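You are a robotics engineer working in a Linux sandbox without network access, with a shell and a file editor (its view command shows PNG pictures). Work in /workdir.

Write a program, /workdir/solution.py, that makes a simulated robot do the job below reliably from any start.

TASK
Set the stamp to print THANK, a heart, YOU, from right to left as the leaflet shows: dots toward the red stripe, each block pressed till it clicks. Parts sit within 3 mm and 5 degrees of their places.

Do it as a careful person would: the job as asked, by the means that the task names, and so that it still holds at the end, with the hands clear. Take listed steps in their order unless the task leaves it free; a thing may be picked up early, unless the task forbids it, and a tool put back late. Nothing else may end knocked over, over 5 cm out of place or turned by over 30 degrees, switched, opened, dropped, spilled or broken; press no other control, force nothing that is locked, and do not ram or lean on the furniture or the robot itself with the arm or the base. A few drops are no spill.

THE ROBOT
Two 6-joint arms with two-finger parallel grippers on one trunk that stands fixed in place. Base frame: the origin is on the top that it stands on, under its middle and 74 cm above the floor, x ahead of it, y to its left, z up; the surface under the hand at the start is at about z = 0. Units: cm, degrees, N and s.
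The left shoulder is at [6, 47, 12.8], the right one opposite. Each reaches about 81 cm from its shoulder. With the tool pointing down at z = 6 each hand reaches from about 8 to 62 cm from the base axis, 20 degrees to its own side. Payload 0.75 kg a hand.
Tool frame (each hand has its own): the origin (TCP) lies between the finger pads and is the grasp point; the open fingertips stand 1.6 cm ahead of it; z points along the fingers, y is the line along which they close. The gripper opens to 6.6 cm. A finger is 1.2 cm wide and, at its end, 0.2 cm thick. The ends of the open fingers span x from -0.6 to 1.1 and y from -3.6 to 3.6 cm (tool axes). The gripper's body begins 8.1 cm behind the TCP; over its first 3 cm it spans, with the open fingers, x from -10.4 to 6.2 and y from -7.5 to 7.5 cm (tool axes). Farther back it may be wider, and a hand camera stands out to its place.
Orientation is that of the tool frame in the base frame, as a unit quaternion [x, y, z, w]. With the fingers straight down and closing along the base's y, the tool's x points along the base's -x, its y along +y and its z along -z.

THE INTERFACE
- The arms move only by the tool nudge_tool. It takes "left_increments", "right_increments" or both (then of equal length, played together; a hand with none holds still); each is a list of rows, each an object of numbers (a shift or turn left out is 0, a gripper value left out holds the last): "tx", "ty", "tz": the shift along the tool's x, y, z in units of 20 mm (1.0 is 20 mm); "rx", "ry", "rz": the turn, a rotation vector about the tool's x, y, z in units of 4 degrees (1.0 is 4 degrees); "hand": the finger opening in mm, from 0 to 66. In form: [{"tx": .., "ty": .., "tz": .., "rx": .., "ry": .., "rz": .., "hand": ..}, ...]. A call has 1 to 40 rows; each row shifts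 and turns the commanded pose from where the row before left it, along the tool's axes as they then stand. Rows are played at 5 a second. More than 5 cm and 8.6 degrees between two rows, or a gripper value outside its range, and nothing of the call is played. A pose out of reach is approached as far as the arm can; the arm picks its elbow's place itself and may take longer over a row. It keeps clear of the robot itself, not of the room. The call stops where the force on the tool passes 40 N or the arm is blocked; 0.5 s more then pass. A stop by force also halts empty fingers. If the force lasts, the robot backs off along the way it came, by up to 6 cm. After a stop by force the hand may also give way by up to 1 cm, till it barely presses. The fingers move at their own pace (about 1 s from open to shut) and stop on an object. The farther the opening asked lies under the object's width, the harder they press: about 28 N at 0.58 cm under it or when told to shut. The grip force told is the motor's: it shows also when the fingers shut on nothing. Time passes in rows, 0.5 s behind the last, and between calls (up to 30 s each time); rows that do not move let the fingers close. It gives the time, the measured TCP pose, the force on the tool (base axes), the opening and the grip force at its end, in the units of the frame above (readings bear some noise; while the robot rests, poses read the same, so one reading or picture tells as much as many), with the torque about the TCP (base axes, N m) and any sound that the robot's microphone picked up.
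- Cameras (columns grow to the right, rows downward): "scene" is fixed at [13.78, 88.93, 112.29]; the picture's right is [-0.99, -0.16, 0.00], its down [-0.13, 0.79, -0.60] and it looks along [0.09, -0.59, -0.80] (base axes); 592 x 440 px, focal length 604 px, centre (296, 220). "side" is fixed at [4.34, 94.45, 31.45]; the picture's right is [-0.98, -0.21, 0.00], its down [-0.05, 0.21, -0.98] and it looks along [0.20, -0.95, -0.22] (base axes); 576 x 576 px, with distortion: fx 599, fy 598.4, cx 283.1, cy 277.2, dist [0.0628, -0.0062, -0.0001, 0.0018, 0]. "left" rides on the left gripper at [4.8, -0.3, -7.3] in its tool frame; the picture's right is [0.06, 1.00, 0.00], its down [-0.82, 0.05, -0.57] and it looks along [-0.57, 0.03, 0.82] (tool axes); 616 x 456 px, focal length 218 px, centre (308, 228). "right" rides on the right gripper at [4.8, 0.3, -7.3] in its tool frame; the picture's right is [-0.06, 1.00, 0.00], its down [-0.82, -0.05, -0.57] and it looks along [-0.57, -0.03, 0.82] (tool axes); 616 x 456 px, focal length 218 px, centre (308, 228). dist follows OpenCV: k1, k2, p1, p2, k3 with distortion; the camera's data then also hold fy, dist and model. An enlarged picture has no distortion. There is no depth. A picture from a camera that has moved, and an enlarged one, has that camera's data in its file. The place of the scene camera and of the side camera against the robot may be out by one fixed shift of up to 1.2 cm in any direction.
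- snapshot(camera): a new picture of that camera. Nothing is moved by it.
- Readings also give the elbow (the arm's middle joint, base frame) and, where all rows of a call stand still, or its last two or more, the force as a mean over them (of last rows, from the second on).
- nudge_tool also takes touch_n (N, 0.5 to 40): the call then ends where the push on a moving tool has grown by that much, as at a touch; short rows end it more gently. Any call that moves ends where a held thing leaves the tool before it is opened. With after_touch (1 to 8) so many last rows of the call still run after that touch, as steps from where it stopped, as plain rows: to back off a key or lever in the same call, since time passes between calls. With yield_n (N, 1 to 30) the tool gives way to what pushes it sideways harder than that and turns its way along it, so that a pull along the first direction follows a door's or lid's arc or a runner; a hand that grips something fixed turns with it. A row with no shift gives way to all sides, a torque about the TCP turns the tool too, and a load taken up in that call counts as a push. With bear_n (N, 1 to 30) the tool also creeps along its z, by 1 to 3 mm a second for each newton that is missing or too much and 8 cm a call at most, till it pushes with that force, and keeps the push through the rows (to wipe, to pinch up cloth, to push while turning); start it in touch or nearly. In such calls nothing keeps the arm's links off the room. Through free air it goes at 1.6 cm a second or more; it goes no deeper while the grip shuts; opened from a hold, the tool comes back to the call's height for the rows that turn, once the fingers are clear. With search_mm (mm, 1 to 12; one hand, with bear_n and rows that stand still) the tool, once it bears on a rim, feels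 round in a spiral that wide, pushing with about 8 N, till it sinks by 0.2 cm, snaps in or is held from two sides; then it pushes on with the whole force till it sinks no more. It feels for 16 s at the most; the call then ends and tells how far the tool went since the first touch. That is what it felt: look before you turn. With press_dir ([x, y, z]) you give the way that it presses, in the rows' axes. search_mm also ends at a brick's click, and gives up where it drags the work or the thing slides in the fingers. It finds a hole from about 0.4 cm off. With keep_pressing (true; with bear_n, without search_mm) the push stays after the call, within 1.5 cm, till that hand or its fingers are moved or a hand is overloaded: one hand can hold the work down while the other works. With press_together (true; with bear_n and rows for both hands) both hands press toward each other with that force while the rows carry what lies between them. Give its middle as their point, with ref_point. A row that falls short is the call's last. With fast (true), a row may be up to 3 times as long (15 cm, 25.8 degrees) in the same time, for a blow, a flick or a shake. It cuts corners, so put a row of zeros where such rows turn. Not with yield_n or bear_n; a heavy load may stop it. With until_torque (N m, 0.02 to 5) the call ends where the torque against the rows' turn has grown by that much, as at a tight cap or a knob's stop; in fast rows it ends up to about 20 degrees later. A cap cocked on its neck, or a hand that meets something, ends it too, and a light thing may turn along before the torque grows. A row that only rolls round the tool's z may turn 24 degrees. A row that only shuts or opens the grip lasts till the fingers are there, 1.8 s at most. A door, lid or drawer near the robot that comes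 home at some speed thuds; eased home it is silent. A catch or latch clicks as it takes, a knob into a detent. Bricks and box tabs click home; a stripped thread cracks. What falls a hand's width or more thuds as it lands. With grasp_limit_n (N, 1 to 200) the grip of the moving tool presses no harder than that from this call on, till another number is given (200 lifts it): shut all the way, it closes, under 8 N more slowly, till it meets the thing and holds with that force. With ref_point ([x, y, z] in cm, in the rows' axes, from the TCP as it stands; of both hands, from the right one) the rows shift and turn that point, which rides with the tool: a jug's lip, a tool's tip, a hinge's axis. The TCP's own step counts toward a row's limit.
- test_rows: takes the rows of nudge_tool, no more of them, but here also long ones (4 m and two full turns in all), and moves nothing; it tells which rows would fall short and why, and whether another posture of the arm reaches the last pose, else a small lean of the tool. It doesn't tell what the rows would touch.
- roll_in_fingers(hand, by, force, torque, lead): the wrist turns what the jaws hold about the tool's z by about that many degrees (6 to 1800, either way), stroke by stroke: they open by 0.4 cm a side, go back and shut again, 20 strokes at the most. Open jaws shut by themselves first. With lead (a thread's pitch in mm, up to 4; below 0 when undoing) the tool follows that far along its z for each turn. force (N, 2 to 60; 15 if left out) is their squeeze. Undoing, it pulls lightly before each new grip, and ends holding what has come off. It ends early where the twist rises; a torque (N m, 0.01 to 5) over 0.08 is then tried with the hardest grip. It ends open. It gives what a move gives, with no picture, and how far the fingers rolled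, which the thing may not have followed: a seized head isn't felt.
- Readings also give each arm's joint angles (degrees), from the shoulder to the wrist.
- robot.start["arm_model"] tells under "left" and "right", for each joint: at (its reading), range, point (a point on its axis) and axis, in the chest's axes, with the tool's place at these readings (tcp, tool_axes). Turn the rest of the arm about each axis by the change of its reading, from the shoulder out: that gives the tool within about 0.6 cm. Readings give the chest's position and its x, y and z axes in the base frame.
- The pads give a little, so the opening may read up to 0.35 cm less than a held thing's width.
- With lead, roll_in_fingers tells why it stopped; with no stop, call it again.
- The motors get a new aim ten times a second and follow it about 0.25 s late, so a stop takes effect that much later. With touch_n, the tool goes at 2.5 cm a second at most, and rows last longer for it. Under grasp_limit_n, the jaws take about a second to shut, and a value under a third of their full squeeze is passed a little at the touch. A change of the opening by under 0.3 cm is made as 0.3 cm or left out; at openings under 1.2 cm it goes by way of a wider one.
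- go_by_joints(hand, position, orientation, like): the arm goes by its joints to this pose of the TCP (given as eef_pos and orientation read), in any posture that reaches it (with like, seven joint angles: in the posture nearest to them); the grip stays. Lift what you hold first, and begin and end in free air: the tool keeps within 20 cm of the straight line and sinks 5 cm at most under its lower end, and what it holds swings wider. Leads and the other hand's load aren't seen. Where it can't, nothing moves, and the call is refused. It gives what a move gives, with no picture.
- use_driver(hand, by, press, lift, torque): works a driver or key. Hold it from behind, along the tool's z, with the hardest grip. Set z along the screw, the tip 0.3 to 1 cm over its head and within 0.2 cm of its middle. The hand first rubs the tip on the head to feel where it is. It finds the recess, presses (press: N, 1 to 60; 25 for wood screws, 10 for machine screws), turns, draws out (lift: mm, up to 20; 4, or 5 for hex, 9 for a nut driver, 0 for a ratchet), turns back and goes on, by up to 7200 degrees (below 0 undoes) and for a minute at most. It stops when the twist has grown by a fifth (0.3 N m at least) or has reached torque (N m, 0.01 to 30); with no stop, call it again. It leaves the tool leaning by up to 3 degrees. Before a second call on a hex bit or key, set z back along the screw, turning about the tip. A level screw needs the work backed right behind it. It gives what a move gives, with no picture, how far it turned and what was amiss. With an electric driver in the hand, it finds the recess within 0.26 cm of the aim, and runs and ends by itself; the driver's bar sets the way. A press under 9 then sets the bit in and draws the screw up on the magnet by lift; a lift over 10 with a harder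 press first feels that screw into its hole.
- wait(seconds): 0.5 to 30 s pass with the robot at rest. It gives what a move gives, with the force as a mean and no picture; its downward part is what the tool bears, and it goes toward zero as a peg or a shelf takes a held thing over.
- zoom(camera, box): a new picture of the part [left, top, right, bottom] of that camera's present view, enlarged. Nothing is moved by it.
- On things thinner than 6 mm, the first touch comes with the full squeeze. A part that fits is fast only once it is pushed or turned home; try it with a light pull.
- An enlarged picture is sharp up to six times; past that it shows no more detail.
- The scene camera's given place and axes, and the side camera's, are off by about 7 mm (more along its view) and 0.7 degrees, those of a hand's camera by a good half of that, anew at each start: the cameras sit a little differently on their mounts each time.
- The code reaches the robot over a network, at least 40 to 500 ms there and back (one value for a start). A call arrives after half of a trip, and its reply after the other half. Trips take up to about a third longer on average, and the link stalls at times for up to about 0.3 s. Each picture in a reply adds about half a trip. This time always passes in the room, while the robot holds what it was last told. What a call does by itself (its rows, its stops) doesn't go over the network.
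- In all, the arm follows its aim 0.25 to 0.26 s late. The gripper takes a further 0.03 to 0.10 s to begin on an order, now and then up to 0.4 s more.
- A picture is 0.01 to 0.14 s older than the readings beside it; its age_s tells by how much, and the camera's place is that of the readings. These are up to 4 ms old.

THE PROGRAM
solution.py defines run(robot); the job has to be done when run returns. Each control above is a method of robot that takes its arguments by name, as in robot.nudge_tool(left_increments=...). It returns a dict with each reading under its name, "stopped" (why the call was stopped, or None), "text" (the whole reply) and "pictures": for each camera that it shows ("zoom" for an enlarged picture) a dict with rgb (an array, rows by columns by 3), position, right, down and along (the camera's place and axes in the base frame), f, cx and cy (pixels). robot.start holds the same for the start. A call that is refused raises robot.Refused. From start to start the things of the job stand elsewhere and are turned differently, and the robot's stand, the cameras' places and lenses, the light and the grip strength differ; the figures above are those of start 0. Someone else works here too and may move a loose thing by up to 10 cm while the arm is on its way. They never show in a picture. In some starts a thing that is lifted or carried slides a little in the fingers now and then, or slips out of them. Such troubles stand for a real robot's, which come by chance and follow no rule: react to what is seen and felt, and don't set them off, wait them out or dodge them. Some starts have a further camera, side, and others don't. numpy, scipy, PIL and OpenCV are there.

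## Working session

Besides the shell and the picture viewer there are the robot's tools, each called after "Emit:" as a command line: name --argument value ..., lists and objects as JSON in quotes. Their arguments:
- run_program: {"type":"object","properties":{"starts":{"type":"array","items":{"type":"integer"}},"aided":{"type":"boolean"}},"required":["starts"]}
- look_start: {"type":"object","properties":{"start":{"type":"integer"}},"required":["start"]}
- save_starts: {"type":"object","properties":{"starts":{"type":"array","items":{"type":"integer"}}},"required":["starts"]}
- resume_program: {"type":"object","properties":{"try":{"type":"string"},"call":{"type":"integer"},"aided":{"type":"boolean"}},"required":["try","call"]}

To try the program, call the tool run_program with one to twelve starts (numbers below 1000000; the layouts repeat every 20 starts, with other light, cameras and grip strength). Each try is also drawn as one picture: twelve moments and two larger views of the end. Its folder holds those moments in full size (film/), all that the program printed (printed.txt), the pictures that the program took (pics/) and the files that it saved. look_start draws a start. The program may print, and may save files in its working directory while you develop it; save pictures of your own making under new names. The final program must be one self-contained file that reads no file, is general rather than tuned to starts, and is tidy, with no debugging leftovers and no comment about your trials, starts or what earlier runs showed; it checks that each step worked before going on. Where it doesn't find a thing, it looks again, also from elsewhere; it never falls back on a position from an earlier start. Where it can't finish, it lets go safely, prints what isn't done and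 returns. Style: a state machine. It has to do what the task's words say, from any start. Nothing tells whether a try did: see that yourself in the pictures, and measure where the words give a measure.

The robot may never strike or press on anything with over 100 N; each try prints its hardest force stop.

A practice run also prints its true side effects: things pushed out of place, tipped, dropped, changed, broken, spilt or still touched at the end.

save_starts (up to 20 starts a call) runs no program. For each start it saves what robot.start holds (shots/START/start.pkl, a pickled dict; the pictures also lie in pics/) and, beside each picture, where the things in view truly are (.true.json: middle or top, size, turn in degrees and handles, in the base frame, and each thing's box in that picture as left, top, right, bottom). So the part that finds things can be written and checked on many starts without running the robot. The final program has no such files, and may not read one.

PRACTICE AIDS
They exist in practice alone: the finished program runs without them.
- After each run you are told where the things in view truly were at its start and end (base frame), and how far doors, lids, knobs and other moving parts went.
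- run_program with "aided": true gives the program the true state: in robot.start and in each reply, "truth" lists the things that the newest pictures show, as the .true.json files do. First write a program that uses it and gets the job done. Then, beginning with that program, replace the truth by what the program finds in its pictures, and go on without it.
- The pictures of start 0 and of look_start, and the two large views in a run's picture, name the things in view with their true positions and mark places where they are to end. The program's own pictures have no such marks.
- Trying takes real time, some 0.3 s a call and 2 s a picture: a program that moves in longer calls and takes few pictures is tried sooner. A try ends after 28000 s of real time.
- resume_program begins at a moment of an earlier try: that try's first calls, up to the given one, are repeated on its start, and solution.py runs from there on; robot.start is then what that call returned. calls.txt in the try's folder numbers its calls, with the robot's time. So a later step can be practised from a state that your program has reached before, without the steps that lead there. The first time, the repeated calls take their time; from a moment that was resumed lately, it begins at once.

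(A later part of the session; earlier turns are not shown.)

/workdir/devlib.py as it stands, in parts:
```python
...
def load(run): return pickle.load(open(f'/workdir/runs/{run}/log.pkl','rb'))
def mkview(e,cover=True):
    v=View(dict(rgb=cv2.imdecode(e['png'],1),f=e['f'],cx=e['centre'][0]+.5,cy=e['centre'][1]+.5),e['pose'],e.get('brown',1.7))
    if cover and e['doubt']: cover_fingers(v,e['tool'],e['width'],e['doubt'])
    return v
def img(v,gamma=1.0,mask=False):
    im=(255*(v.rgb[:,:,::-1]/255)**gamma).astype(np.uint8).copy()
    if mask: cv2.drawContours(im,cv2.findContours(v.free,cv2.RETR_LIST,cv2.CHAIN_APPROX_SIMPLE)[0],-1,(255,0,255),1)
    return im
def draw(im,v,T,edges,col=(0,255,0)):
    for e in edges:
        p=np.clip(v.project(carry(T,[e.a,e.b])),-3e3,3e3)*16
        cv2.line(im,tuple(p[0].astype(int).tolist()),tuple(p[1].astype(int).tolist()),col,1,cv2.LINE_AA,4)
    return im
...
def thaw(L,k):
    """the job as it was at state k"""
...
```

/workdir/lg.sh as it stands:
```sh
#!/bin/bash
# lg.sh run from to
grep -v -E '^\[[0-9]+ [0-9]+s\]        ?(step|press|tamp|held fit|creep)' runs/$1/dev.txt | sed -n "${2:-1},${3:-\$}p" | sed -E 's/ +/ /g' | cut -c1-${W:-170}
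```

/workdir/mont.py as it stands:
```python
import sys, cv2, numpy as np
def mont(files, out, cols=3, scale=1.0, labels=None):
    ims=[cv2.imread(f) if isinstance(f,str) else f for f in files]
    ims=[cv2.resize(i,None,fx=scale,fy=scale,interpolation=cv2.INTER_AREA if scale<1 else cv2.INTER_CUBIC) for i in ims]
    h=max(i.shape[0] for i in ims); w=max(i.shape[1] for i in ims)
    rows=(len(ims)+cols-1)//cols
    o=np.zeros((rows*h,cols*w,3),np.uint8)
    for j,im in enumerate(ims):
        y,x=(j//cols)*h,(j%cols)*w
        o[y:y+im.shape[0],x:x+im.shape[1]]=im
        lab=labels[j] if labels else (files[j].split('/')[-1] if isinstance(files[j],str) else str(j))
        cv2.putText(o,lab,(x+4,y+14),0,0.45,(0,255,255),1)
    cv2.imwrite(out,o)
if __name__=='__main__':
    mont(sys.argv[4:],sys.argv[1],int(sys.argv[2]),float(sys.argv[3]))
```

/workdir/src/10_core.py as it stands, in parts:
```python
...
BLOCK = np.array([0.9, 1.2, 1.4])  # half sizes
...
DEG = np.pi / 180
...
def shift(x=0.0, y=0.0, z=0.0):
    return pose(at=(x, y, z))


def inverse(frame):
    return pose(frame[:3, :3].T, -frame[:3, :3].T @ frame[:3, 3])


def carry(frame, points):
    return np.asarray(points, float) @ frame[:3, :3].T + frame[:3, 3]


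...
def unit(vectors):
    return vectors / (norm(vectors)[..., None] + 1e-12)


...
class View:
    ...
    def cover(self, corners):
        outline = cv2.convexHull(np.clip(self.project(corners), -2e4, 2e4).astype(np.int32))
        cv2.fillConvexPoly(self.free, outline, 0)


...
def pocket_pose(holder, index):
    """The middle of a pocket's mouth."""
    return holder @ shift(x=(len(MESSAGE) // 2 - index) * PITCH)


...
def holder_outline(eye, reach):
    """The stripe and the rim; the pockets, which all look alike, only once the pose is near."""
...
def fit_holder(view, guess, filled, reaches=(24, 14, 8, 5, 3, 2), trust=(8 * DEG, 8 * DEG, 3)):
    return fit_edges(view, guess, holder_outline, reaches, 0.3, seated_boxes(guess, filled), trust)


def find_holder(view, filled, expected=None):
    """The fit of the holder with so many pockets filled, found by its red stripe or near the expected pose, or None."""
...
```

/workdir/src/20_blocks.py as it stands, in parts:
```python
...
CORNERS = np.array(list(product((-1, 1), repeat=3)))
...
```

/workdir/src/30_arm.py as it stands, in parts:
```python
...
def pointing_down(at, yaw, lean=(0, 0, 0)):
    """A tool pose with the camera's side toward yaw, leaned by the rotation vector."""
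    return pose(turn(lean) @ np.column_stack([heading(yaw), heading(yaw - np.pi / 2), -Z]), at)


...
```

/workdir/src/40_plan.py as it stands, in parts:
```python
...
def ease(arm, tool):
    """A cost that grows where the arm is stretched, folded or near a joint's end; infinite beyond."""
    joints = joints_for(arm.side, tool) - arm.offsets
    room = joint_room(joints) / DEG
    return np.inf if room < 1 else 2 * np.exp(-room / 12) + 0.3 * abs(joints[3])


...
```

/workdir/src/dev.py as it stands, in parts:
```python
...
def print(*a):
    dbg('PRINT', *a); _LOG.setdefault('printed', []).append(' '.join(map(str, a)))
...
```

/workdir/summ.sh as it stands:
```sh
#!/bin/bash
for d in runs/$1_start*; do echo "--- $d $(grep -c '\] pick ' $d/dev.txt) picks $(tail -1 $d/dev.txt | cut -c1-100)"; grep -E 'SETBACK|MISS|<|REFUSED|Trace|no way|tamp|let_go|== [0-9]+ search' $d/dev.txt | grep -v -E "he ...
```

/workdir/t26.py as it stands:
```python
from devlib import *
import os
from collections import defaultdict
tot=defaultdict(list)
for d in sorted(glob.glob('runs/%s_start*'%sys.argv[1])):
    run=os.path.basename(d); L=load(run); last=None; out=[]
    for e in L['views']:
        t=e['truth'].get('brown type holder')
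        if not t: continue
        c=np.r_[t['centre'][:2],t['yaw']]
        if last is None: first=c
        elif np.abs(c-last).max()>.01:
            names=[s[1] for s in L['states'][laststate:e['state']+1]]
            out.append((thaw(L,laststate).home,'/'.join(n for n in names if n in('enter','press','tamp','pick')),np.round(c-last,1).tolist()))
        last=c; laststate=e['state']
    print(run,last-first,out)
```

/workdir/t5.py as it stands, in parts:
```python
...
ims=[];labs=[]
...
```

Emit:
run_program --starts '[60,61,62,63,64,65,66,67,68,69,70,71]' --aided true

```text
start 60: the program ran to its end; ended at 2598 s after 1407 calls; force stops 0; side effects: none; picture: runs/017_start60/film.png
truly, at the start (base frame, cm): letter a block middle [35.1, 37.9, 1.7], turned 106.0 degrees; heart type block middle [32.5, 25.3, 2.3], turned -90.0 degrees; letter k block middle [20.5, 42.1, 1.7], turned -161.0 degrees; letter n block middle [28.5, 25.0, 1.7], turned -57.0 degrees; letter h block middle [34.0, -5.6, 1.7], turned 142.0 degrees; letter o block middle [32.5, -14.5, 2.3], turned -90.0 degrees; letter t block middle [32.5, -19.7, 2.3], turned -90.0 degrees; letter u block middle [15.6, -3.3, 0.9], turned 14.0 degrees; letter y block middle [15.3, -20.7, 0.9], turned -148.0 degrees; brown type holder middle [28.0, 8.0, 1.9], turned -90.0 degrees; letter v block middle [25.0, -14.5, 2.3], turned -90.0 degrees; letter e block middle [32.5, 30.5, 2.3], turned -90.0 degrees; letter l block middle [25.0, 30.5, 2.3], turned -90.0 degrees; blue project board middle [36.5, 8.0, 0.4], turned -90.0 degrees; stamp leaflet middle [66.9, 2.6, 13.3], turned -90.0 degrees
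truly, at the end (base frame, cm): letter a block middle [28.2, 3.6, 3.5], turned -89.0 degrees; heart type block middle [28.1, 10.2, 3.5], turned -89.0 degrees; letter k block middle [28.1, 8.0, 3.5], turned -89.0 degrees; letter n block middle [28.2, 5.8, 3.5], turned -89.0 degrees; letter h block middle [28.2, 1.4, 3.5], turned -89.0 degrees; letter o block middle [28.0, 14.6, 3.5], turned -89.0 degrees; letter t block middle [28.3, -0.8, 3.5], turned -89.0 degrees; letter u block middle [28.0, 16.8, 3.5], turned -89.0 degrees; letter y block middle [28.1, 12.4, 3.5], turned -89.0 degrees; letter e block middle [32.5, 30.5, 2.3], turned -90.0 degrees; letter l block middle [25.0, 30.5, 2.3], turned -90.0 degrees; letter v block middle [25.0, -14.5, 2.3], turned -90.0 degrees; brown type holder middle [28.1, 8.0, 1.9], turned -89.0 degrees; blue project board middle [36.5, 8.0, 0.4], turned -90.0 degrees
real 2297 cpu 461 views 362 All nine blocks are set, and each has clicked.

start 61: the program ran to its end; ended at 1430 s after 989 calls; force stops 0; side effects: none; picture: runs/017_start61/film.png
truly, at the start (base frame, cm): letter a block middle [22.5, 30.7, 2.3], turned -90.0 degrees; heart type block middle [22.5, 20.3, 2.3], turned -90.0 degrees; letter k block middle [5.1, 31.3, 0.9], turned -156.0 degrees; letter n block middle [8.0, 20.1, 0.9], turned -158.0 degrees; letter h block middle [25.3, -9.6, 1.7], turned 43.0 degrees; letter o block middle [24.7, -21.2, 1.7], turned -179.0 degrees; letter t block middle [22.8, -30.2, 1.7], turned 115.0 degrees; letter u block middle [6.9, -11.3, 0.9], turned -175.0 degrees; letter y block middle [9.4, -23.2, 1.5], turned 180.0 degrees; letter e block middle [22.5, 25.5, 2.3], turned -90.0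 degrees; blue project board middle [26.5, 3.0, 0.4], turned -90.0 degrees; brown type holder middle [18.0, 3.0, 1.9], turned -90.0 degrees; letter l block middle [15.0, 25.5, 2.3], turned -90.0 degrees; letter v block middle [15.0, -19.5, 2.3], turned -90.0 degrees; stamp leaflet middle [55.8, -1.0, 13.3], turned -93.0 degrees
truly, at the end (base frame, cm): letter a block middle [18.0, -1.3, 3.5], turned -90.0 degrees; heart type block middle [18.0, 5.3, 3.5], turned -90.0 degrees; letter k block middle [18.0, 3.1, 3.5], turned -90.0 degrees; letter n block middle [18.0, 0.9, 3.5], turned -90.0 degrees; letter h block middle [18.0, -3.5, 3.5], turned -90.0 degrees; letter o block middle [18.0, 9.7, 3.5], turned -90.0 degrees; letter t block middle [18.0, -5.7, 3.5], turned -90.0 degrees; letter u block middle [18.0, 11.9, 3.5], turned -90.0 degrees; letter y block middle [18.0, 7.5, 3.5], turned -90.0 degrees; letter e block middle [22.5, 25.5, 2.3], turned -90.0 degrees; letter l block middle [15.0, 25.5, 2.3], turned -90.0 degrees; letter v block middle [15.0, -19.5, 2.3], turned -90.0 degrees
real 1347 cpu 140 views 234 All nine blocks are set, and each has clicked.

start 62: the program ran to its end; ended at 1511 s after 920 calls; force stops 0; side effects: none; picture: runs/017_start62/film.png
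truly, at the start (base frame, cm): letter a block middle [35.7, 29.3, 1.7], turned 66.0 degrees; heart type block middle [27.5, 20.3, 2.3], turned -90.0 degrees; letter k block middle [22.1, 35.7, 1.7], turned 80.0 degrees; letter n block middle [13.1, 22.7, 1.3], turned -143.0 degrees; letter h block middle [27.5, -14.3, 2.3], turned -90.0 degrees; letter o block middle [28.6, -18.5, 1.7], turned 90.0 degrees; letter t block middle [32.4, -21.9, 1.7], turned -79.0 degrees; letter u block middle [13.4, -9.0, 0.9], turned 26.0 degrees; letter y block middle [18.8, -29.4, 1.7], turned -21.0 degrees; blue project board middle [31.5, 3.0, 0.4], turned -90.0 degrees; brown type holder middle [23.0, 3.0, 1.9], turned -90.0 degrees; letter v block middle [20.0, -19.5, 2.3], turned -90.0 degrees; letter e block middle [27.5, 25.5, 2.3], turned -90.0 degrees; letter l block middle [20.0, 25.5, 2.3], turned -90.0 degrees; stamp leaflet middle [60.9, 2.3, 13.3], turned -91.0 degrees
truly, at the end (base frame, cm): letter a block middle [23.2, -1.5, 3.5], turned -90.0 degrees; heart type block middle [23.2, 5.1, 3.5], turned -90.0 degrees; letter k block middle [23.2, 2.9, 3.5], turned -90.0 degrees; letter n block middle [23.2, 0.7, 3.5], turned -90.0 degrees; letter h block middle [23.2, -3.7, 3.5], turned -90.0 degrees; letter o block middle [23.2, 9.5, 3.5], turned -90.0 degrees; letter t block middle [23.2, -5.9, 3.5], turned -90.0 degrees; letter u block middle [23.2, 11.7, 3.5], turned -90.0 degrees; letter y block middle [23.2, 7.3, 3.5], turned -90.0 degrees; letter e block middle [27.5, 25.5, 2.3], turned -90.0 degrees; letter l block middle [20.0, 25.5, 2.3], turned -90.0 degrees; letter v block middle [20.0, -19.5, 2.3], turned -90.0 degrees
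real 1386 cpu 137 views 224 All nine blocks are set, and each has clicked.

start 63: the program ran to its end; ended at 1435 s after 890 calls; force stops 0; side effects: none; picture: runs/017_start63/film.png
truly, at the start (base frame, cm): letter a block middle [22.5, 25.7, 2.3], turned -90.0 degrees; heart type block middle [22.5, 15.3, 2.3], turned -90.0 degrees; letter k block middle [5.0, 24.4, 0.9], turned -180.0 degrees; letter n block middle [6.0, 8.0, 0.9], turned -158.0 degrees; letter h block middle [26.5, -14.3, 1.7], turned -10.0 degrees; letter o block middle [26.9, -26.7, 1.7], turned 12.0 degrees; letter t block middle [29.1, -32.8, 1.7], turned 91.0 degrees; letter u block middle [17.6, -20.2, 1.7], turned -58.0 degrees; letter y block middle [10.6, -29.0, 1.7], turned -176.0 degrees; blue project board middle [26.5, -2.0, 0.4], turned -90.0 degrees; stamp leaflet middle [56.7, -3.9, 13.3], turned -94.0 degrees; brown type holder middle [18.0, -2.0, 1.9], turned -90.0 degrees; letter e block middle [22.5, 20.5, 2.3], turned -90.0 degrees; letter v block middle [15.0, -24.5, 2.3], turned -90.0 degrees; letter l block middle [15.0, 20.5, 2.3], turned -90.0 degrees
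truly, at the end (base frame, cm): letter a block middle [18.1, -6.4, 3.5], turned -90.0 degrees; heart type block middle [18.1, 0.2, 3.5], turned -90.0 degrees; letter k block middle [18.1, -2.0, 3.5], turned -90.0 degrees; letter n block middle [18.1, -4.2, 3.5], turned -90.0 degrees; letter h block middle [18.1, -8.6, 3.5], turned -90.0 degrees; letter o block middle [18.1, 4.6, 3.5], turned -90.0 degrees; letter t block middle [18.1, -10.8, 3.5], turned -90.0 degrees; letter u block middle [18.1, 6.8, 3.5], turned -90.0 degrees; letter y block middle [18.1, 2.4, 3.5], turned -90.0 degrees; letter e block middle [22.5, 20.5, 2.3], turned -90.0 degrees; letter v block middle [15.0, -24.5, 2.3], turned -90.0 degrees; letter l block middle [15.0, 20.5, 2.3], turned -90.0 degrees
real 1300 cpu 131 views 212 All nine blocks are set, and each has clicked.

start 64: the program ran to its end; ended at 2031 s after 1300 calls; force stops 0; side effects: none; picture: runs/017_start64/film.png
truly, at the start (base frame, cm): letter a block middle [29.9, 31.0, 1.7], turned -163.0 degrees; heart type block middle [24.6, 15.6, 1.7], turned -111.0 degrees; letter k block middle [15.5, 32.8, 1.7], turned 94.0 degrees; letter n block middle [15.0, 15.3, 2.3], turned -90.0 degrees; letter h block middle [22.5, -19.3, 2.3], turned -90.0 degrees; letter o block middle [22.5, -24.5, 2.3], turned -90.0 degrees; letter t block middle [27.3, -27.1, 1.7], turned 92.0 degrees; letter u block middle [7.9, -13.0, 0.9], turned 137.0 degrees; letter y block middle [8.3, -31.5, 0.9], turned -107.0 degrees; blue project board middle [26.5, -2.0, 0.4], turned -90.0 degrees; stamp leaflet middle [57.8, 2.8, 13.3], turned -89.0 degrees; letter e block middle [22.5, 20.5, 2.3], turned -90.0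 degrees; letter v block middle [15.0, -24.5, 2.3], turned -90.0 degrees; brown type holder middle [18.0, -2.0, 1.9], turned -90.0 degrees; letter l block middle [15.0, 20.5, 2.3], turned -90.0 degrees
truly, at the end (base frame, cm): letter a block middle [18.2, -5.7, 3.5], turned -90.0 degrees; heart type block middle [18.2, 0.9, 3.5], turned -90.0 degrees; letter k block middle [18.2, -1.3, 3.5], turned -90.0 degrees; letter n block middle [18.2, -3.5, 3.5], turned -90.0 degrees; letter h block middle [18.2, -7.9, 3.5], turned -90.0 degrees; letter o block middle [18.2, 5.3, 3.5], turned -90.0 degrees; letter t block middle [18.1, -10.1, 3.5], turned -90.0 degrees; letter u block middle [18.2, 7.5, 3.5], turned -90.0 degrees; letter y block middle [18.2, 3.1, 3.5], turned -90.0 degrees; letter e block middle [22.5, 20.6, 2.3], turned -90.0 degrees; letter v block middle [15.0, -24.4, 2.3], turned -90.0 degrees; letter l block middle [15.0, 20.6, 2.3], turned -90.0 degrees
real 1828 cpu 256 views 322 All nine blocks are set, and each has clicked.

start 65: the program ran to its end; ended at 1369 s after 925 calls; force stops 0; side effects: none; picture: runs/017_start65/film.png
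truly, at the start (base frame, cm): letter a block middle [32.5, 25.7, 2.3], turned -90.0 degrees; heart type block middle [32.5, 15.3, 2.3], turned -90.0 degrees; letter k block middle [15.3, 27.6, 0.9], turned -93.0 degrees; letter n block middle [17.4, 6.3, 0.9], turned 87.0 degrees; letter h block middle [37.5, -16.1, 1.7], turned -168.0 degrees; letter o block middle [35.5, -23.5, 1.7], turned 120.0 degrees; letter t block middle [32.3, -35.2, 1.7], turned -71.0 degrees; letter u block middle [28.0, -20.2, 1.7], turned 68.0 degrees; letter y block middle [27.5, -28.3, 1.7], turned 164.0 degrees; letter v block middle [25.0, -24.5, 2.3], turned -90.0 degrees; brown type holder middle [28.0, -2.0, 1.9], turned -90.0 degrees; letter e block middle [32.5, 20.5, 2.3], turned -90.0 degrees; blue project board middle [36.5, -2.0, 0.4], turned -90.0 degrees; letter l block middle [25.0, 20.5, 2.3], turned -90.0 degrees; stamp leaflet middle [66.4, -2.7, 13.3], turned -86.0 degrees
truly, at the end (base frame, cm): letter a block middle [28.2, -6.3, 3.5], turned -90.0 degrees; heart type block middle [28.2, 0.3, 3.5], turned -90.0 degrees; letter k block middle [28.2, -1.9, 3.5], turned -90.0 degrees; letter n block middle [28.2, -4.1, 3.5], turned -90.0 degrees; letter h block middle [28.2, -8.5, 3.5], turned -90.0 degrees; letter o block middle [28.2, 4.7, 3.5], turned -90.0 degrees; letter t block middle [28.2, -10.7, 3.5], turned -90.0 degrees; letter u block middle [28.2, 6.9, 3.5], turned -90.0 degrees; letter y block middle [28.2, 2.5, 3.5], turned -90.0 degrees; letter v block middle [25.0, -24.5, 2.3], turned -90.0 degrees; letter e block middle [32.5, 20.5, 2.3], turned -90.0 degrees; letter l block middle [25.0, 20.5, 2.3], turned -90.0 degrees
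real 1327 cpu 142 views 220 All nine blocks are set, and each has clicked.

start 66: the program ran to its end; ended at 1532 s after 977 calls; force stops 0; side effects: none; picture: runs/017_start66/film.png
truly, at the start (base frame, cm): letter a block middle [25.7, 31.0, 1.7], turned -109.0 degrees; heart type block middle [22.1, 12.8, 1.7], turned 14.0 degrees; letter k block middle [18.6, 29.1, 1.7], turned -133.0 degrees; letter n block middle [16.9, 13.1, 1.7], turned 108.0 degrees; letter h block middle [24.2, -14.6, 1.7], turned -130.0 degrees; letter o block middle [27.5, -25.1, 1.7], turned 177.0 degrees; letter t block middle [22.8, -32.0, 1.7], turned 145.0 degrees; letter u block middle [7.3, -22.9, 0.9], turned -105.0 degrees; letter y block middle [15.4, -32.8, 1.7], turned -141.0 degrees; letter e block middle [22.5, 20.5, 2.3], turned -90.0 degrees; blue project board middle [26.5, -2.0, 0.4], turned -90.0 degrees; letter l block middle [15.0, 20.5, 2.3], turned -90.0 degrees; brown type holder middle [18.0, -2.0, 1.9], turned -90.0 degrees; letter v block middle [15.0, -24.5, 2.3], turned -90.0 degrees; stamp leaflet middle [57.8, -2.0, 13.3], turned -90.0 degrees
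truly, at the end (base frame, cm): letter a block middle [18.1, -6.7, 3.5], turned -91.0 degrees; heart type block middle [18.1, -0.1, 3.5], turned -90.0 degrees; letter k block middle [18.1, -2.3, 3.5], turned -90.0 degrees; letter n block middle [18.1, -4.5, 3.5], turned -90.0 degrees; letter h block middle [18.1, -8.9, 3.5], turned -89.0 degrees; letter o block middle [18.1, 4.3, 3.5], turned -90.0 degrees; letter t block middle [18.1, -11.1, 3.5], turned -90.0 degrees; letter u block middle [18.1, 6.5, 3.5], turned -90.0 degrees; letter y block middle [18.1, 2.1, 3.5], turned -90.0 degrees; letter e block middle [22.5, 20.5, 2.3], turned -90.0 degrees; letter v block middle [15.0, -24.5, 2.3], turned -90.0 degrees; letter l block middle [15.0, 20.5, 2.3], turned -90.0 degrees
real 1453 cpu 155 views 234 All nine blocks are set, and each has clicked.

start 67: the program ran to its end; ended at 1462 s after 979 calls; force stops 0; side effects: none; picture: runs/017_start67/film.png
truly, at the start (base frame, cm): letter a block middle [42.1, 16.7, 1.7], turned -47.0 degrees; heart type block middle [36.7, 6.7, 1.7], turned -115.0 degrees; letter k block middle [25.2, 22.7, 1.7], turned -99.0 degrees; letter n block middle [30.4, 3.3, 1.7], turned 165.0 degrees; letter h block middle [37.0, -22.8, 1.7], turned -143.0 degrees; letter o block middle [32.5, -34.5, 2.3], turned -90.0 degrees; letter t block middle [38.2, -37.0, 1.7], turned -169.0 degrees; letter u block middle [20.3, -28.0, 1.7], turned 178.0 degrees; letter y block middle [27.9, -44.3, 1.7], turned -135.0 degrees; letter l block middle [25.0, 10.5, 2.3], turned -90.0 degrees; letter e block middle [32.5, 10.5, 2.3], turned -90.0 degrees; brown type holder middle [28.0, -12.0, 1.9], turned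 -90.0 degrees; letter v block middle [25.0, -34.5, 2.3], turned -90.0 degrees; blue project board middle [36.5, -12.0, 0.4], turned -90.0 degrees; stamp leaflet middle [64.8, -4.8, 13.3], turned -89.0 degrees
truly, at the end (base frame, cm): letter a block middle [28.0, -16.3, 3.5], turned -90.0 degrees; heart type block middle [28.0, -9.7, 3.5], turned -90.0 degrees; letter k block middle [28.0, -11.9, 3.5], turned -90.0 degrees; letter n block middle [28.0, -14.1, 3.5], turned -90.0 degrees; letter h block middle [28.0, -18.5, 3.5], turned -90.0 degrees; letter o block middle [28.0, -5.3, 3.5], turned -90.0 degrees; letter t block middle [28.0, -20.7, 3.5], turned -90.0 degrees; letter u block middle [28.0, -3.1, 3.5], turned -90.0 degrees; letter y block middle [28.0, -7.5, 3.5], turned -90.0 degrees; letter v block middle [25.0, -34.5, 2.3], turned -90.0 degrees; brown type holder middle [28.0, -11.9, 1.9], turned -90.0 degrees; letter e block middle [32.5, 10.5, 2.3], turned -90.0 degrees; letter l block middle [25.0, 10.5, 2.3], turned -90.0 degrees; blue project board middle [36.5, -12.0, 0.4], turned -90.0 degrees
truly, parts that move: teal box lid flap turns from 90 (shut) to 0 (open) degrees: 0 at the start, 0 to 0 on the way, 0 at the end
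real 1402 cpu 154 views 241 All nine blocks are set, and each has clicked.

start 68: the program ran to its end; ended at 1522 s after 986 calls; force stops 0; side effects: none; picture: runs/017_start68/film.png
truly, at the start (base frame, cm): letter a block middle [29.6, 22.7, 1.7], turned 83.0 degrees; heart type block middle [31.7, 10.4, 1.7], turned 77.0 degrees; letter k block middle [17.0, 26.3, 1.7], turned 166.0 degrees; letter n block middle [13.3, 12.1, 1.3], turned -154.0 degrees; letter h block middle [31.6, -22.1, 1.7], turned 59.0 degrees; letter o block middle [29.2, -29.2, 1.7], turned -14.0 degrees; letter t block middle [31.3, -33.6, 1.7], turned 75.0 degrees; letter u block middle [12.9, -17.6, 1.2], turned -167.0 degrees; letter y block middle [23.8, -35.7, 1.7], turned 17.0 degrees; brown type holder middle [23.0, -7.0, 1.9], turned -90.0 degrees; blue project board middle [31.5, -7.0, 0.4], turned -90.0 degrees; letter e block middle [27.5, 15.5, 2.3], turned -90.0 degrees; letter l block middle [20.0, 15.5, 2.3], turned -90.0 degrees; letter v block middle [20.0, -29.5, 2.3], turned -90.0 degrees; stamp leaflet middle [60.6, -2.4, 13.3], turned -90.0 degrees
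truly, at the end (base frame, cm): letter a block middle [23.2, -11.0, 3.5], turned -90.0 degrees; heart type block middle [23.2, -4.4, 3.5], turned -90.0 degrees; letter k block middle [23.2, -6.6, 3.5], turned -90.0 degrees; letter n block middle [23.2, -8.8, 3.5], turned -90.0 degrees; letter h block middle [23.2, -13.2, 3.5], turned -90.0 degrees; letter o block middle [23.2, 0.0, 3.5], turned -90.0 degrees; letter t block middle [23.2, -15.4, 3.5], turned -90.0 degrees; letter u block middle [23.2, 2.2, 3.5], turned -90.0 degrees; letter y block middle [23.2, -2.2, 3.5], turned -90.0 degrees; letter v block middle [20.0, -29.5, 2.3], turned -90.0 degrees; letter e block middle [27.5, 15.5, 2.3], turned -90.0 degrees; letter l block middle [20.0, 15.5, 2.3], turned -90.0 degrees; blue project board middle [31.5, -6.9, 0.4], turned -90.0 degrees; brown type holder middle [23.2, -6.6, 1.9], turned -90.0 degrees
real 1342 cpu 135 views 241 All nine blocks are set, and each has clicked.

start 69: the program ran to its end; ended at 1587 s after 994 calls; force stops 0; side effects: none; picture: runs/017_start69/film.png
truly, at the start (base frame, cm): letter a block middle [27.5, 20.7, 2.3], turned -90.0 degrees; heart type block middle [32.0, 8.3, 1.7], turned -93.0 degrees; letter k block middle [10.2, 17.2, 0.9], turned 86.0 degrees; letter n block middle [13.3, 1.6, 1.3], turned -105.0 degrees; letter h block middle [30.9, -25.9, 1.7], turned 24.0 degrees; letter o block middle [31.9, -31.6, 1.7], turned -55.0 degrees; letter t block middle [28.6, -39.1, 1.7], turned 91.0 degrees; letter u block middle [17.0, -25.3, 1.7], turned 166.0 degrees; letter y block middle [22.9, -40.8, 1.7], turned -103.0 degrees; letter v block middle [20.0, -29.5, 2.3], turned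 -90.0 degrees; letter e block middle [27.5, 15.5, 2.3], turned -90.0 degrees; stamp leaflet middle [59.5, -15.8, 13.3], turned -91.0 degrees; teal box lid flap middle [35.0, 81.4, 0.2], turned to 0.0 degrees (shut 90.0, open 0.0); letter l block middle [20.0, 15.5, 2.3], turned -90.0 degrees
truly, at the end (base frame, cm): letter a block middle [23.1, -11.2, 3.5], turned -90.0 degrees; heart type block middle [23.1, -4.6, 3.5], turned -90.0 degrees; letter k block middle [23.1, -6.8, 3.5], turned -90.0 degrees; letter n block middle [23.1, -9.0, 3.5], turned -90.0 degrees; letter h block middle [23.1, -13.4, 3.5], turned -90.0 degrees; letter o block middle [23.1, -0.2, 3.5], turned -90.0 degrees; letter t block middle [23.1, -15.6, 3.5], turned -90.0 degrees; letter u block middle [23.1, 2.0, 3.5], turned -90.0 degrees; letter y block middle [23.1, -2.4, 3.5], turned -90.0 degrees; letter v block middle [20.0, -29.5, 2.3], turned -90.0 degrees; letter e block middle [27.5, 15.5, 2.3], turned -90.0 degrees; letter l block middle [20.0, 15.5, 2.3], turned -90.0 degrees; stamp leaflet middle [59.5, -15.8, 13.3], turned -91.0 degrees; blue project board middle [31.5, -7.0, 0.4], turned -90.0 degrees; brown type holder middle [23.1, -6.8, 1.9], turned -90.0 degrees
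truly, parts that move: teal box lid flap turns from 90 (shut) to 0 (open) degrees: 0 at the start, 0 to 0 on the way, 0 at the end
real 1456 cpu 157 views 243 All nine blocks are set, and each has clicked.

start 70: the program ran to its end; ended at 1760 s after 1094 calls; force stops 0; side effects: none; picture: runs/017_start70/film.png
truly, at the start (base frame, cm): letter a block middle [41.7, 33.5, 1.7], turned 138.0 degrees; heart type block middle [36.6, 21.1, 1.7], turned 82.0 degrees; letter k block middle [25.5, 41.0, 0.9], turned -71.0 degrees; letter n block middle [28.4, 19.1, 1.7], turned 29.0 degrees; letter h block middle [35.0, -12.9, 1.7], turned -147.0 degrees; letter o block middle [32.1, -22.1, 1.7], turned -162.0 degrees; letter t block middle [37.7, -24.6, 1.7], turned 36.0 degrees; letter u block middle [15.8, -14.7, 0.9], turned -86.0 degrees; letter y block middle [20.2, -24.8, 1.7], turned -180.0 degrees; letter e block middle [32.5, 25.5, 2.3], turned -90.0 degrees; brown type holder middle [28.0, 3.0, 1.9], turned -90.0 degrees; letter l block middle [25.0, 25.5, 2.3], turned -90.0 degrees; blue project board middle [36.5, 3.0, 0.4], turned -90.0 degrees; letter v block middle [25.0, -19.5, 2.3], turned -90.0 degrees; stamp leaflet middle [65.2, 6.0, 13.3], turned -92.0 degrees
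truly, at the end (base frame, cm): letter a block middle [28.0, -1.6, 3.5], turned -90.0 degrees; heart type block middle [28.1, 5.0, 3.5], turned -90.0 degrees; letter k block middle [28.1, 2.8, 3.5], turned -90.0 degrees; letter n block middle [28.0, 0.6, 3.5], turned -90.0 degrees; letter h block middle [28.0, -3.8, 3.5], turned -90.0 degrees; letter o block middle [28.1, 9.4, 3.5], turned -90.0 degrees; letter t block middle [28.0, -6.0, 3.5], turned -90.0 degrees; letter u block middle [28.1, 11.6, 3.5], turned -90.0 degrees; letter y block middle [28.1, 7.2, 3.5], turned -90.0 degrees; letter e block middle [32.5, 25.5, 2.3], turned -90.0 degrees; letter l block middle [25.0, 25.5, 2.3], turned -90.0 degrees; letter v block middle [25.0, -19.5, 2.3], turned -90.0 degrees
real 1648 cpu 212 views 274 All nine blocks are set, and each has clicked.

start 71: the program ran to its end; ended at 1645 s after 1050 calls; force stops 0; side effects: none; picture: runs/017_start71/film.png
truly, at the start (base frame, cm): letter a block middle [35.3, 29.6, 1.7], turned -73.0 degrees; heart type block middle [35.5, 17.2, 1.7], turned 68.0 degrees; letter k block middle [20.3, 30.1, 1.7], turned 167.0 degrees; letter n block middle [20.5, 14.9, 1.7], turned -168.0 degrees; letter h block middle [34.2, -12.3, 1.7], turned -102.0 degrees; letter o block middle [32.5, -19.5, 2.3], turned -90.0 degrees; letter t block middle [32.5, -24.7, 2.3], turned -90.0 degrees; letter u block middle [18.2, -7.2, 0.9], turned -120.0 degrees; letter y block middle [21.5, -25.2, 1.7], turned 112.0 degrees; brown type holder middle [28.0, 3.0, 1.9], turned -90.0 degrees; letter e block middle [32.5, 25.5, 2.3], turned -90.0 degrees; blue project board middle [36.5, 3.0, 0.4], turned -90.0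 degrees; letter l block middle [25.0, 25.5, 2.3], turned -90.0 degrees; letter v block middle [25.0, -19.5, 2.3], turned -90.0 degrees; stamp leaflet middle [66.9, 0.1, 13.3], turned -86.0 degrees
truly, at the end (base frame, cm): letter a block middle [28.2, -1.9, 3.5], turned -90.0 degrees; heart type block middle [28.2, 4.7, 3.5], turned -90.0 degrees; letter k block middle [28.2, 2.5, 3.5], turned -90.0 degrees; letter n block middle [28.2, 0.3, 3.5], turned -90.0 degrees; letter h block middle [28.2, -4.1, 3.5], turned -90.0 degrees; letter o block middle [28.2, 9.1, 3.5], turned -90.0 degrees; letter t block middle [28.2, -6.3, 3.5], turned -90.0 degrees; letter u block middle [28.2, 11.3, 3.5], turned -90.0 degrees; letter y block middle [28.2, 6.9, 3.5], turned -90.0 degrees; letter e block middle [32.5, 25.5, 2.3], turned -90.0 degrees; letter l block middle [25.0, 25.5, 2.3], turned -90.0 degrees; letter v block middle [25.0, -19.5, 2.3], turned -90.0 degrees
real 1580 cpu 199 views 256 All nine blocks are set, and each has clicked.
```

```bash
cd /workdir && cp solution.py /tmp/sol017.py; ./summ.sh 017; grep -c "nothing at" runs/017*/dev.txt; grep -c "new block" runs/017*/dev.txt | tr '\n' ' '
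```

```text
--- runs/017_start60 36 picks [1407 2598s] PRINT All nine blocks are set, and each has clicked.
      6 == let_go
      1 == search
      2 MISS
      6 SETBACK check_holder the holder isn't where it was
      2 no way
--- runs/017_start61 27 picks [989 1430s] PRINT All nine blocks are set, and each has clicked.
      3 MISS
      8 no way
--- runs/017_start62 21 picks [920 1511s] PRINT All nine blocks are set, and each has clicked.
      1 MISS
--- runs/017_start63 20 picks [890 1435s] PRINT All nine blocks are set, and each has clicked.
--- runs/017_start64 30 picks [1300 2031s] PRINT All nine blocks are set, and each has clicked.
      2 == search
     10 MISS
      9 no way
--- runs/017_start65 22 picks [925 1369s] PRINT All nine blocks are set, and each has clicked.
--- runs/017_start66 19 picks [977 1532s] PRINT All nine blocks are set, and each has clicked.
      3 MISS
--- runs/017_start67 25 picks [979 1462s] PRINT All nine blocks are set, and each has clicked.
      1 == search
--- runs/017_start68 21 picks [986 1522s] PRINT All nine blocks are set, and each has clicked.
      1 MISS
--- runs/017_start69 23 picks [994 1587s] PRINT All nine blocks are set, and each has clicked.
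      1 < nudge_tool None ["left hand out of reach, approached as far as the arm can: row 1 (row 1: the arm would meet the robot's body; short by 0.3 cm and 0
      1 == search
--- runs/017_start70 28 picks [1094 1760s] PRINT All nine blocks are set, and each has clicked.
      1 == search
--- runs/017_start71 20 picks [1050 1645s] PRINT All nine blocks are set, and each has clicked.
      1 == search
      3 MISS
runs/017_start60/dev.txt:29
runs/017_start61/dev.txt:10
runs/017_start62/dev.txt:10
runs/017_start63/dev.txt:6
runs/017_start64/dev.txt:25
runs/017_start65/dev.txt:8
runs/017_start66/dev.txt:10
runs/017_start67/dev.txt:15
runs/017_start68/dev.txt:8
runs/017_start69/dev.txt:17
runs/017_start70/dev.txt:19
runs/017_start71/dev.txt:21
runs/017_start60/dev.txt:27 runs/017_start61/dev.txt:17 runs/017_start62/dev.txt:16 runs/017_start63/dev.txt:15 runs/017_start64/dev.txt:21 runs/017_start65/dev.txt:16 runs/017_start66/dev.txt:17 runs/017_start67/dev.txt:19 runs/017_start68/dev.txt:16 runs/017_start69/dev.txt:20 runs/017_start70/dev.txt:21 runs/017_start71/dev.txt:22 
```

```bash
cd /workdir && ./lg.sh 017_start60 | grep -n -E "calibrated|SET |SETBACK|overview|let_go|seek_holder" | cut -c1-220 | head -60; cat > t27.py <<'E'
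from devlib import *
L=load(sys.argv[1]); ims=[];lab=[]
for e in L['views']:
    if e['by']!='view_holder': continue
    job=thaw(L,e['state']); v=mkview(e)
    if e['held'] is not None: v.cover(carry(e['tool']@e['held'],CORNERS*(BLOCK+.3)))
    f=fit_holder(v,job.holder,job.home); ok=find_holder(v,job.home,job.holder) is not None
    print(e['n'],job.home,e['side'],round(f.share,2),f.count,ok)
    if not ok and len(ims)<6:
        im=img(v,.8,True); draw(im,v,f.pose,holder_outline(carry(inverse(f.pose),v.eye),2)); ims.append(im); lab.append(str(e['n']))
mont(ims,'v/a.jpg',3,1,lab)
E
python3 t27.py 017_start60 | tr '\n' ';'
```

```text
2:[14 14s] == 1 seek_holder
4:[62 100s] calibrated [array([ 0.38, 0.17, -0.07, 0.59, -0.22, 0.39]), array([-0.23, -0.22, 0.26, 1.17, -1.58, -0.26])] [28.4 8.19 3. ] [ 0. 0. -89.73] [np.float32(1.49), 
78:[213 447s] overview [28.46 8.27 3.05] [ -0.21 0.36 -89.72] 1.0 253
88:[242 493s] SET T
108:[284 564s] SETBACK check_holder the holder isn't where it was
110:[285 567s] == 63 let_go
111:[290 580s] == 64 seek_holder
137:[367 741s] SETBACK check_holder the holder isn't where it was
139:[368 745s] == 82 let_go
140:[373 753s] == 83 seek_holder
159:[441 905s] SETBACK check_holder the holder isn't where it was
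161:[442 908s] == 97 let_go
162:[447 916s] == 98 seek_holder
186:[523 1080s] SETBACK check_holder the holder isn't where it was
188:[524 1084s] == 114 let_go
189:[529 1092s] == 115 seek_holder
201:[589 1222s] SETBACK check_holder the holder isn't where it was
203:[590 1226s] == 125 let_go
204:[595 1235s] == 126 seek_holder
216:[654 1369s] SETBACK check_holder the holder isn't where it was
218:[655 1373s] == 136 let_go
219:[660 1382s] == 137 seek_holder
246:[757 1577s] overview [28.39 8.33 2.96] [ -0.34 -0.11 -89.58] 0.97 389
256:[785 1616s] SET H
276:[830 1689s] overview [28.42 8.27 2.98] [ -0.35 -0.09 -89.48] 0.97 367
286:[858 1730s] SET A
325:[940 1866s] overview [28.5 8.22 2.97] [ -0.45 -0.04 -89.45] 0.96 340
335:[967 1906s] SET N
395:[1047 2028s] overview [28.45 8.23 2.98] [ -0.44 -0.01 -89.3 ] 0.92 316
405:[1075 2069s] SET K
414:[1092 2093s] overview [28.44 8.23 2.99] [ -0.53 0.01 -89.17] 0.91 288
424:[1119 2133s] SET heart
444:[1170 2224s] overview [28.46 8.24 2.99] [ -0.46 0.05 -89.13] 0.89 261
454:[1198 2266s] SET Y
474:[1247 2353s] overview [28.43 8.21 2.99] [ -0.54 0.03 -89.01] 0.85 251
494:[1288 2404s] overview [28.48 8.2 2.99] [ -0.43 0.01 -89.05] 0.84 258
504:[1316 2444s] SET O
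524:[1367 2538s] overview [28.49 8.16 2.99] [ -0.61 -0.13 -89.05] 0.83 230
534:[1393 2576s] SET U
66 0 right 1.0 253 True;208 1 left 0.97 389 True;224 2 left 0.97 367 True;251 3 left 0.96 340 True;283 4 left 0.92 316 True;292 5 left 0.88 289 True;308 6 left 0.84 266 True;324 7 left 0.85 251 True;335 7 left 0.84 258 True;351 8 left 0.78 229 True;Traceback (most recent call last):
  File "/workdir/t27.py", line 11, in <module>
    mont(ims,'v/a.jpg',3,1,lab)
    ~~~~^^^^^^^^^^^^^^^^^^^^^^^
  File "/workdir/mont.py", line 5, in mont
    h=max(i.shape[0] for i in ims); w=max(i.shape[1] for i in ims)
ValueError: max() iterable argument is empty
```

View /workdir/v/a.jpg

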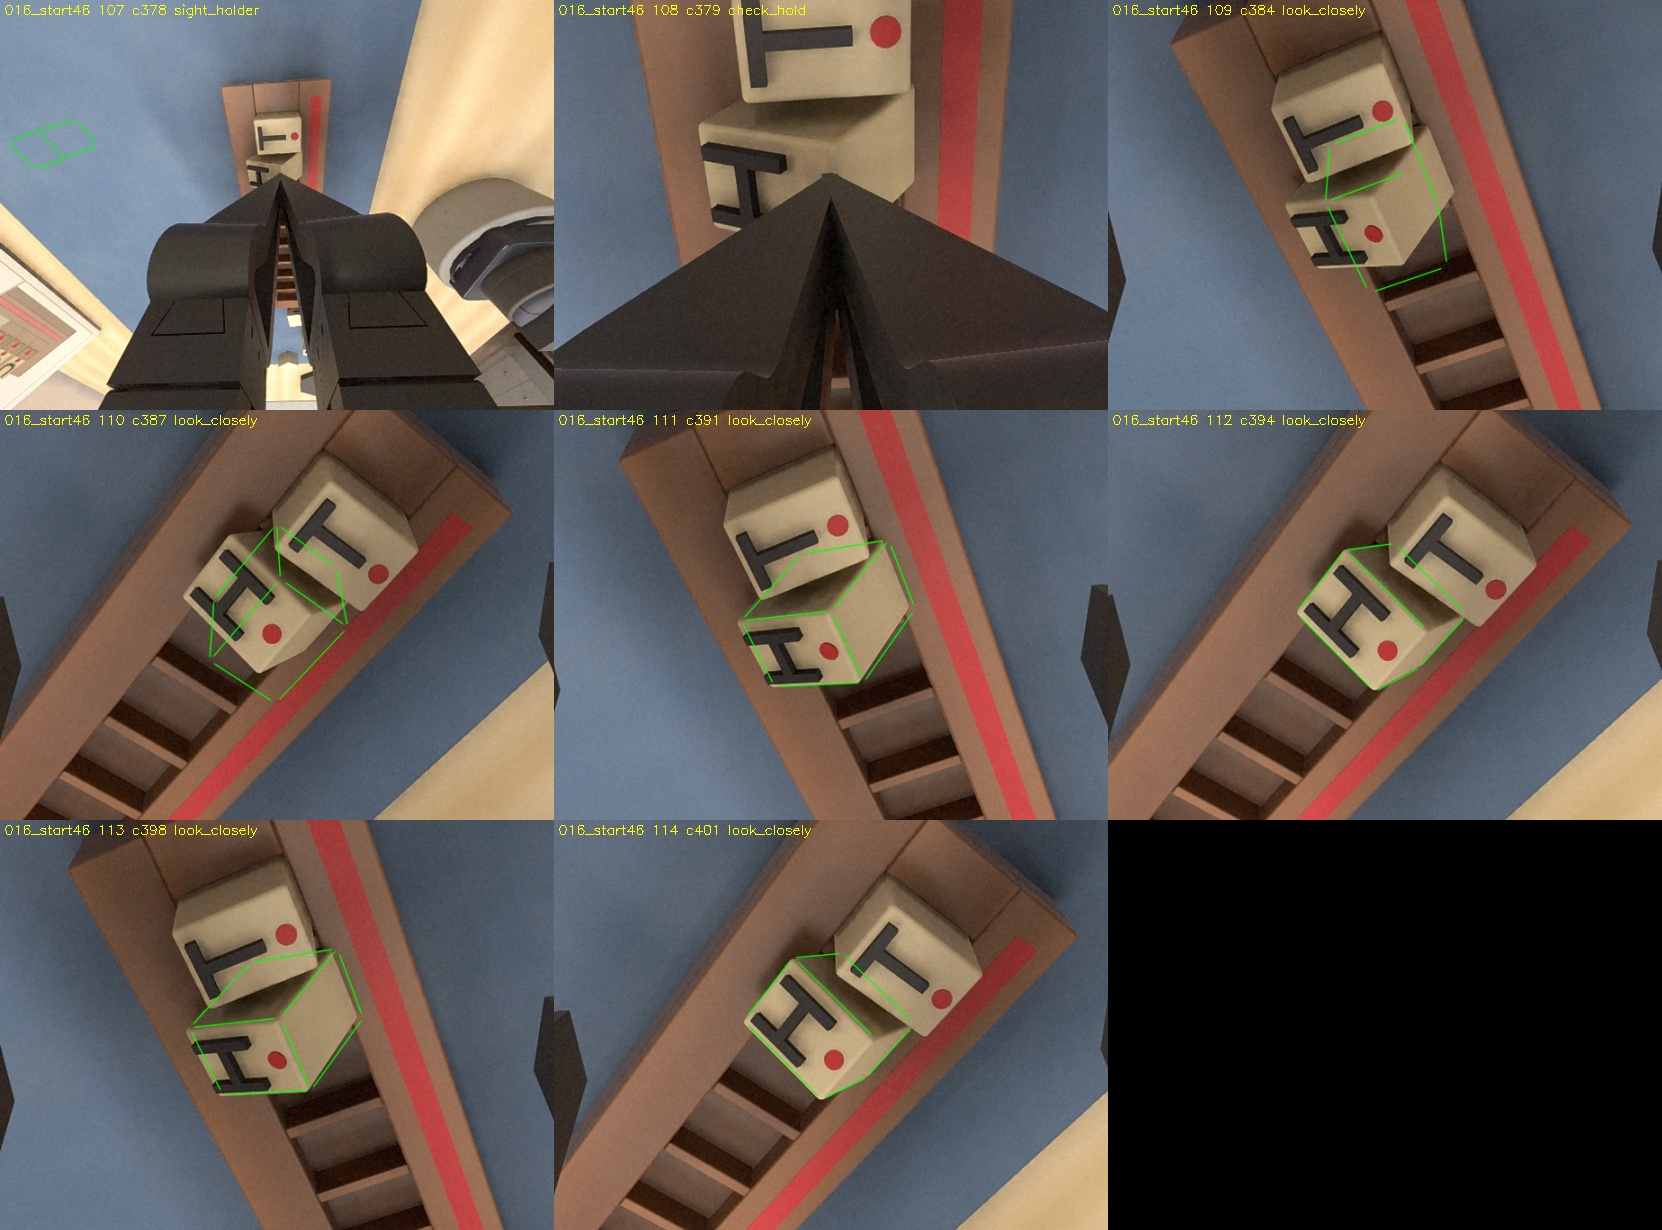

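```bash
cd /workdir && cat > t28.py <<'E'
from devlib import *
L=load('017_start60'); job=thaw(L,61); print(L['states'][61][1]); arm=job.arm; pocket=pocket_pose(job.holder,job.home)
toward = unit(job.holder[:3, 3] - pocket[:3, 3]) * 4
print(arm.side,[round(ease(arm,shift(*toward) @ pocket @ pointing_down(h * Z, y * DEG)),1) for h,y in product((9.8, 12.3), (72, -72, 108, -108))])
E
python3 t28.py; grep -E "MISS|SET |no way|== [0-9]+ search" runs/017_start64/dev.txt | sed -E 's/ +/ /g' | tr '\n' ';'; python3 t26.py 017 | grep start64
```

```text
check_holder
right [inf, inf, inf, inf, inf, inf, inf, inf]
[260 451s] MISS [-1.26 0.61 0.44];[282 474s] MISS [ 0.41 -0.53 -1.19];[307 505s] MISS [ 0.45 0.88 -1.36];[332 535s] MISS [-1.7 -0.27 0.01];[392 610s] SET T;[435 663s] SET H;[511 785s] SET A;[541 829s] MISS [ 1.62 0.4 13.96];[573 868s] SET N;[574 868s] no way;[575 868s] no way;[576 868s] no way;[668 1012s] MISS [-0.85 0.31 0.44];[690 1037s] MISS [ 0.99 0.76 -1.06];[715 1067s] MISS [-1.75 -0.27 0.55];[740 1097s] MISS [-0.48 0.25 0.61];[803 1174s] SET K;[906 1320s] SET heart;[913 1330s] no way;[914 1330s] no way;[915 1330s] no way;[916 1330s] no way;[917 1330s] no way;[918 1330s] no way;[939 1386s] == 194 search;[1031 1577s] == 206 search;[1141 1808s] SET Y;[1179 1857s] MISS [-0.51 1.17 0.74];[1211 1894s] SET O;[1284 2005s] SET U;017_start64 [0.2 0.7 0. ] [(0, 'enter', [0.0, 0.1, 0.0]), (0, 'enter/press/pick', [0.0, 0.1, 0.0]), (2, 'enter/press/pick', [0.1, 0.1, 0.0]), (4, 'enter', [0.0, 0.1, 0.0]), (4, 'enter/press/pick', [0.0, 0.3, 0.0]), (5, 'enter/press/pick', [0.0, -0.1, 0.0]), (7, 'enter/press/pick', [0.1, 0.1, 0.0])]
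```

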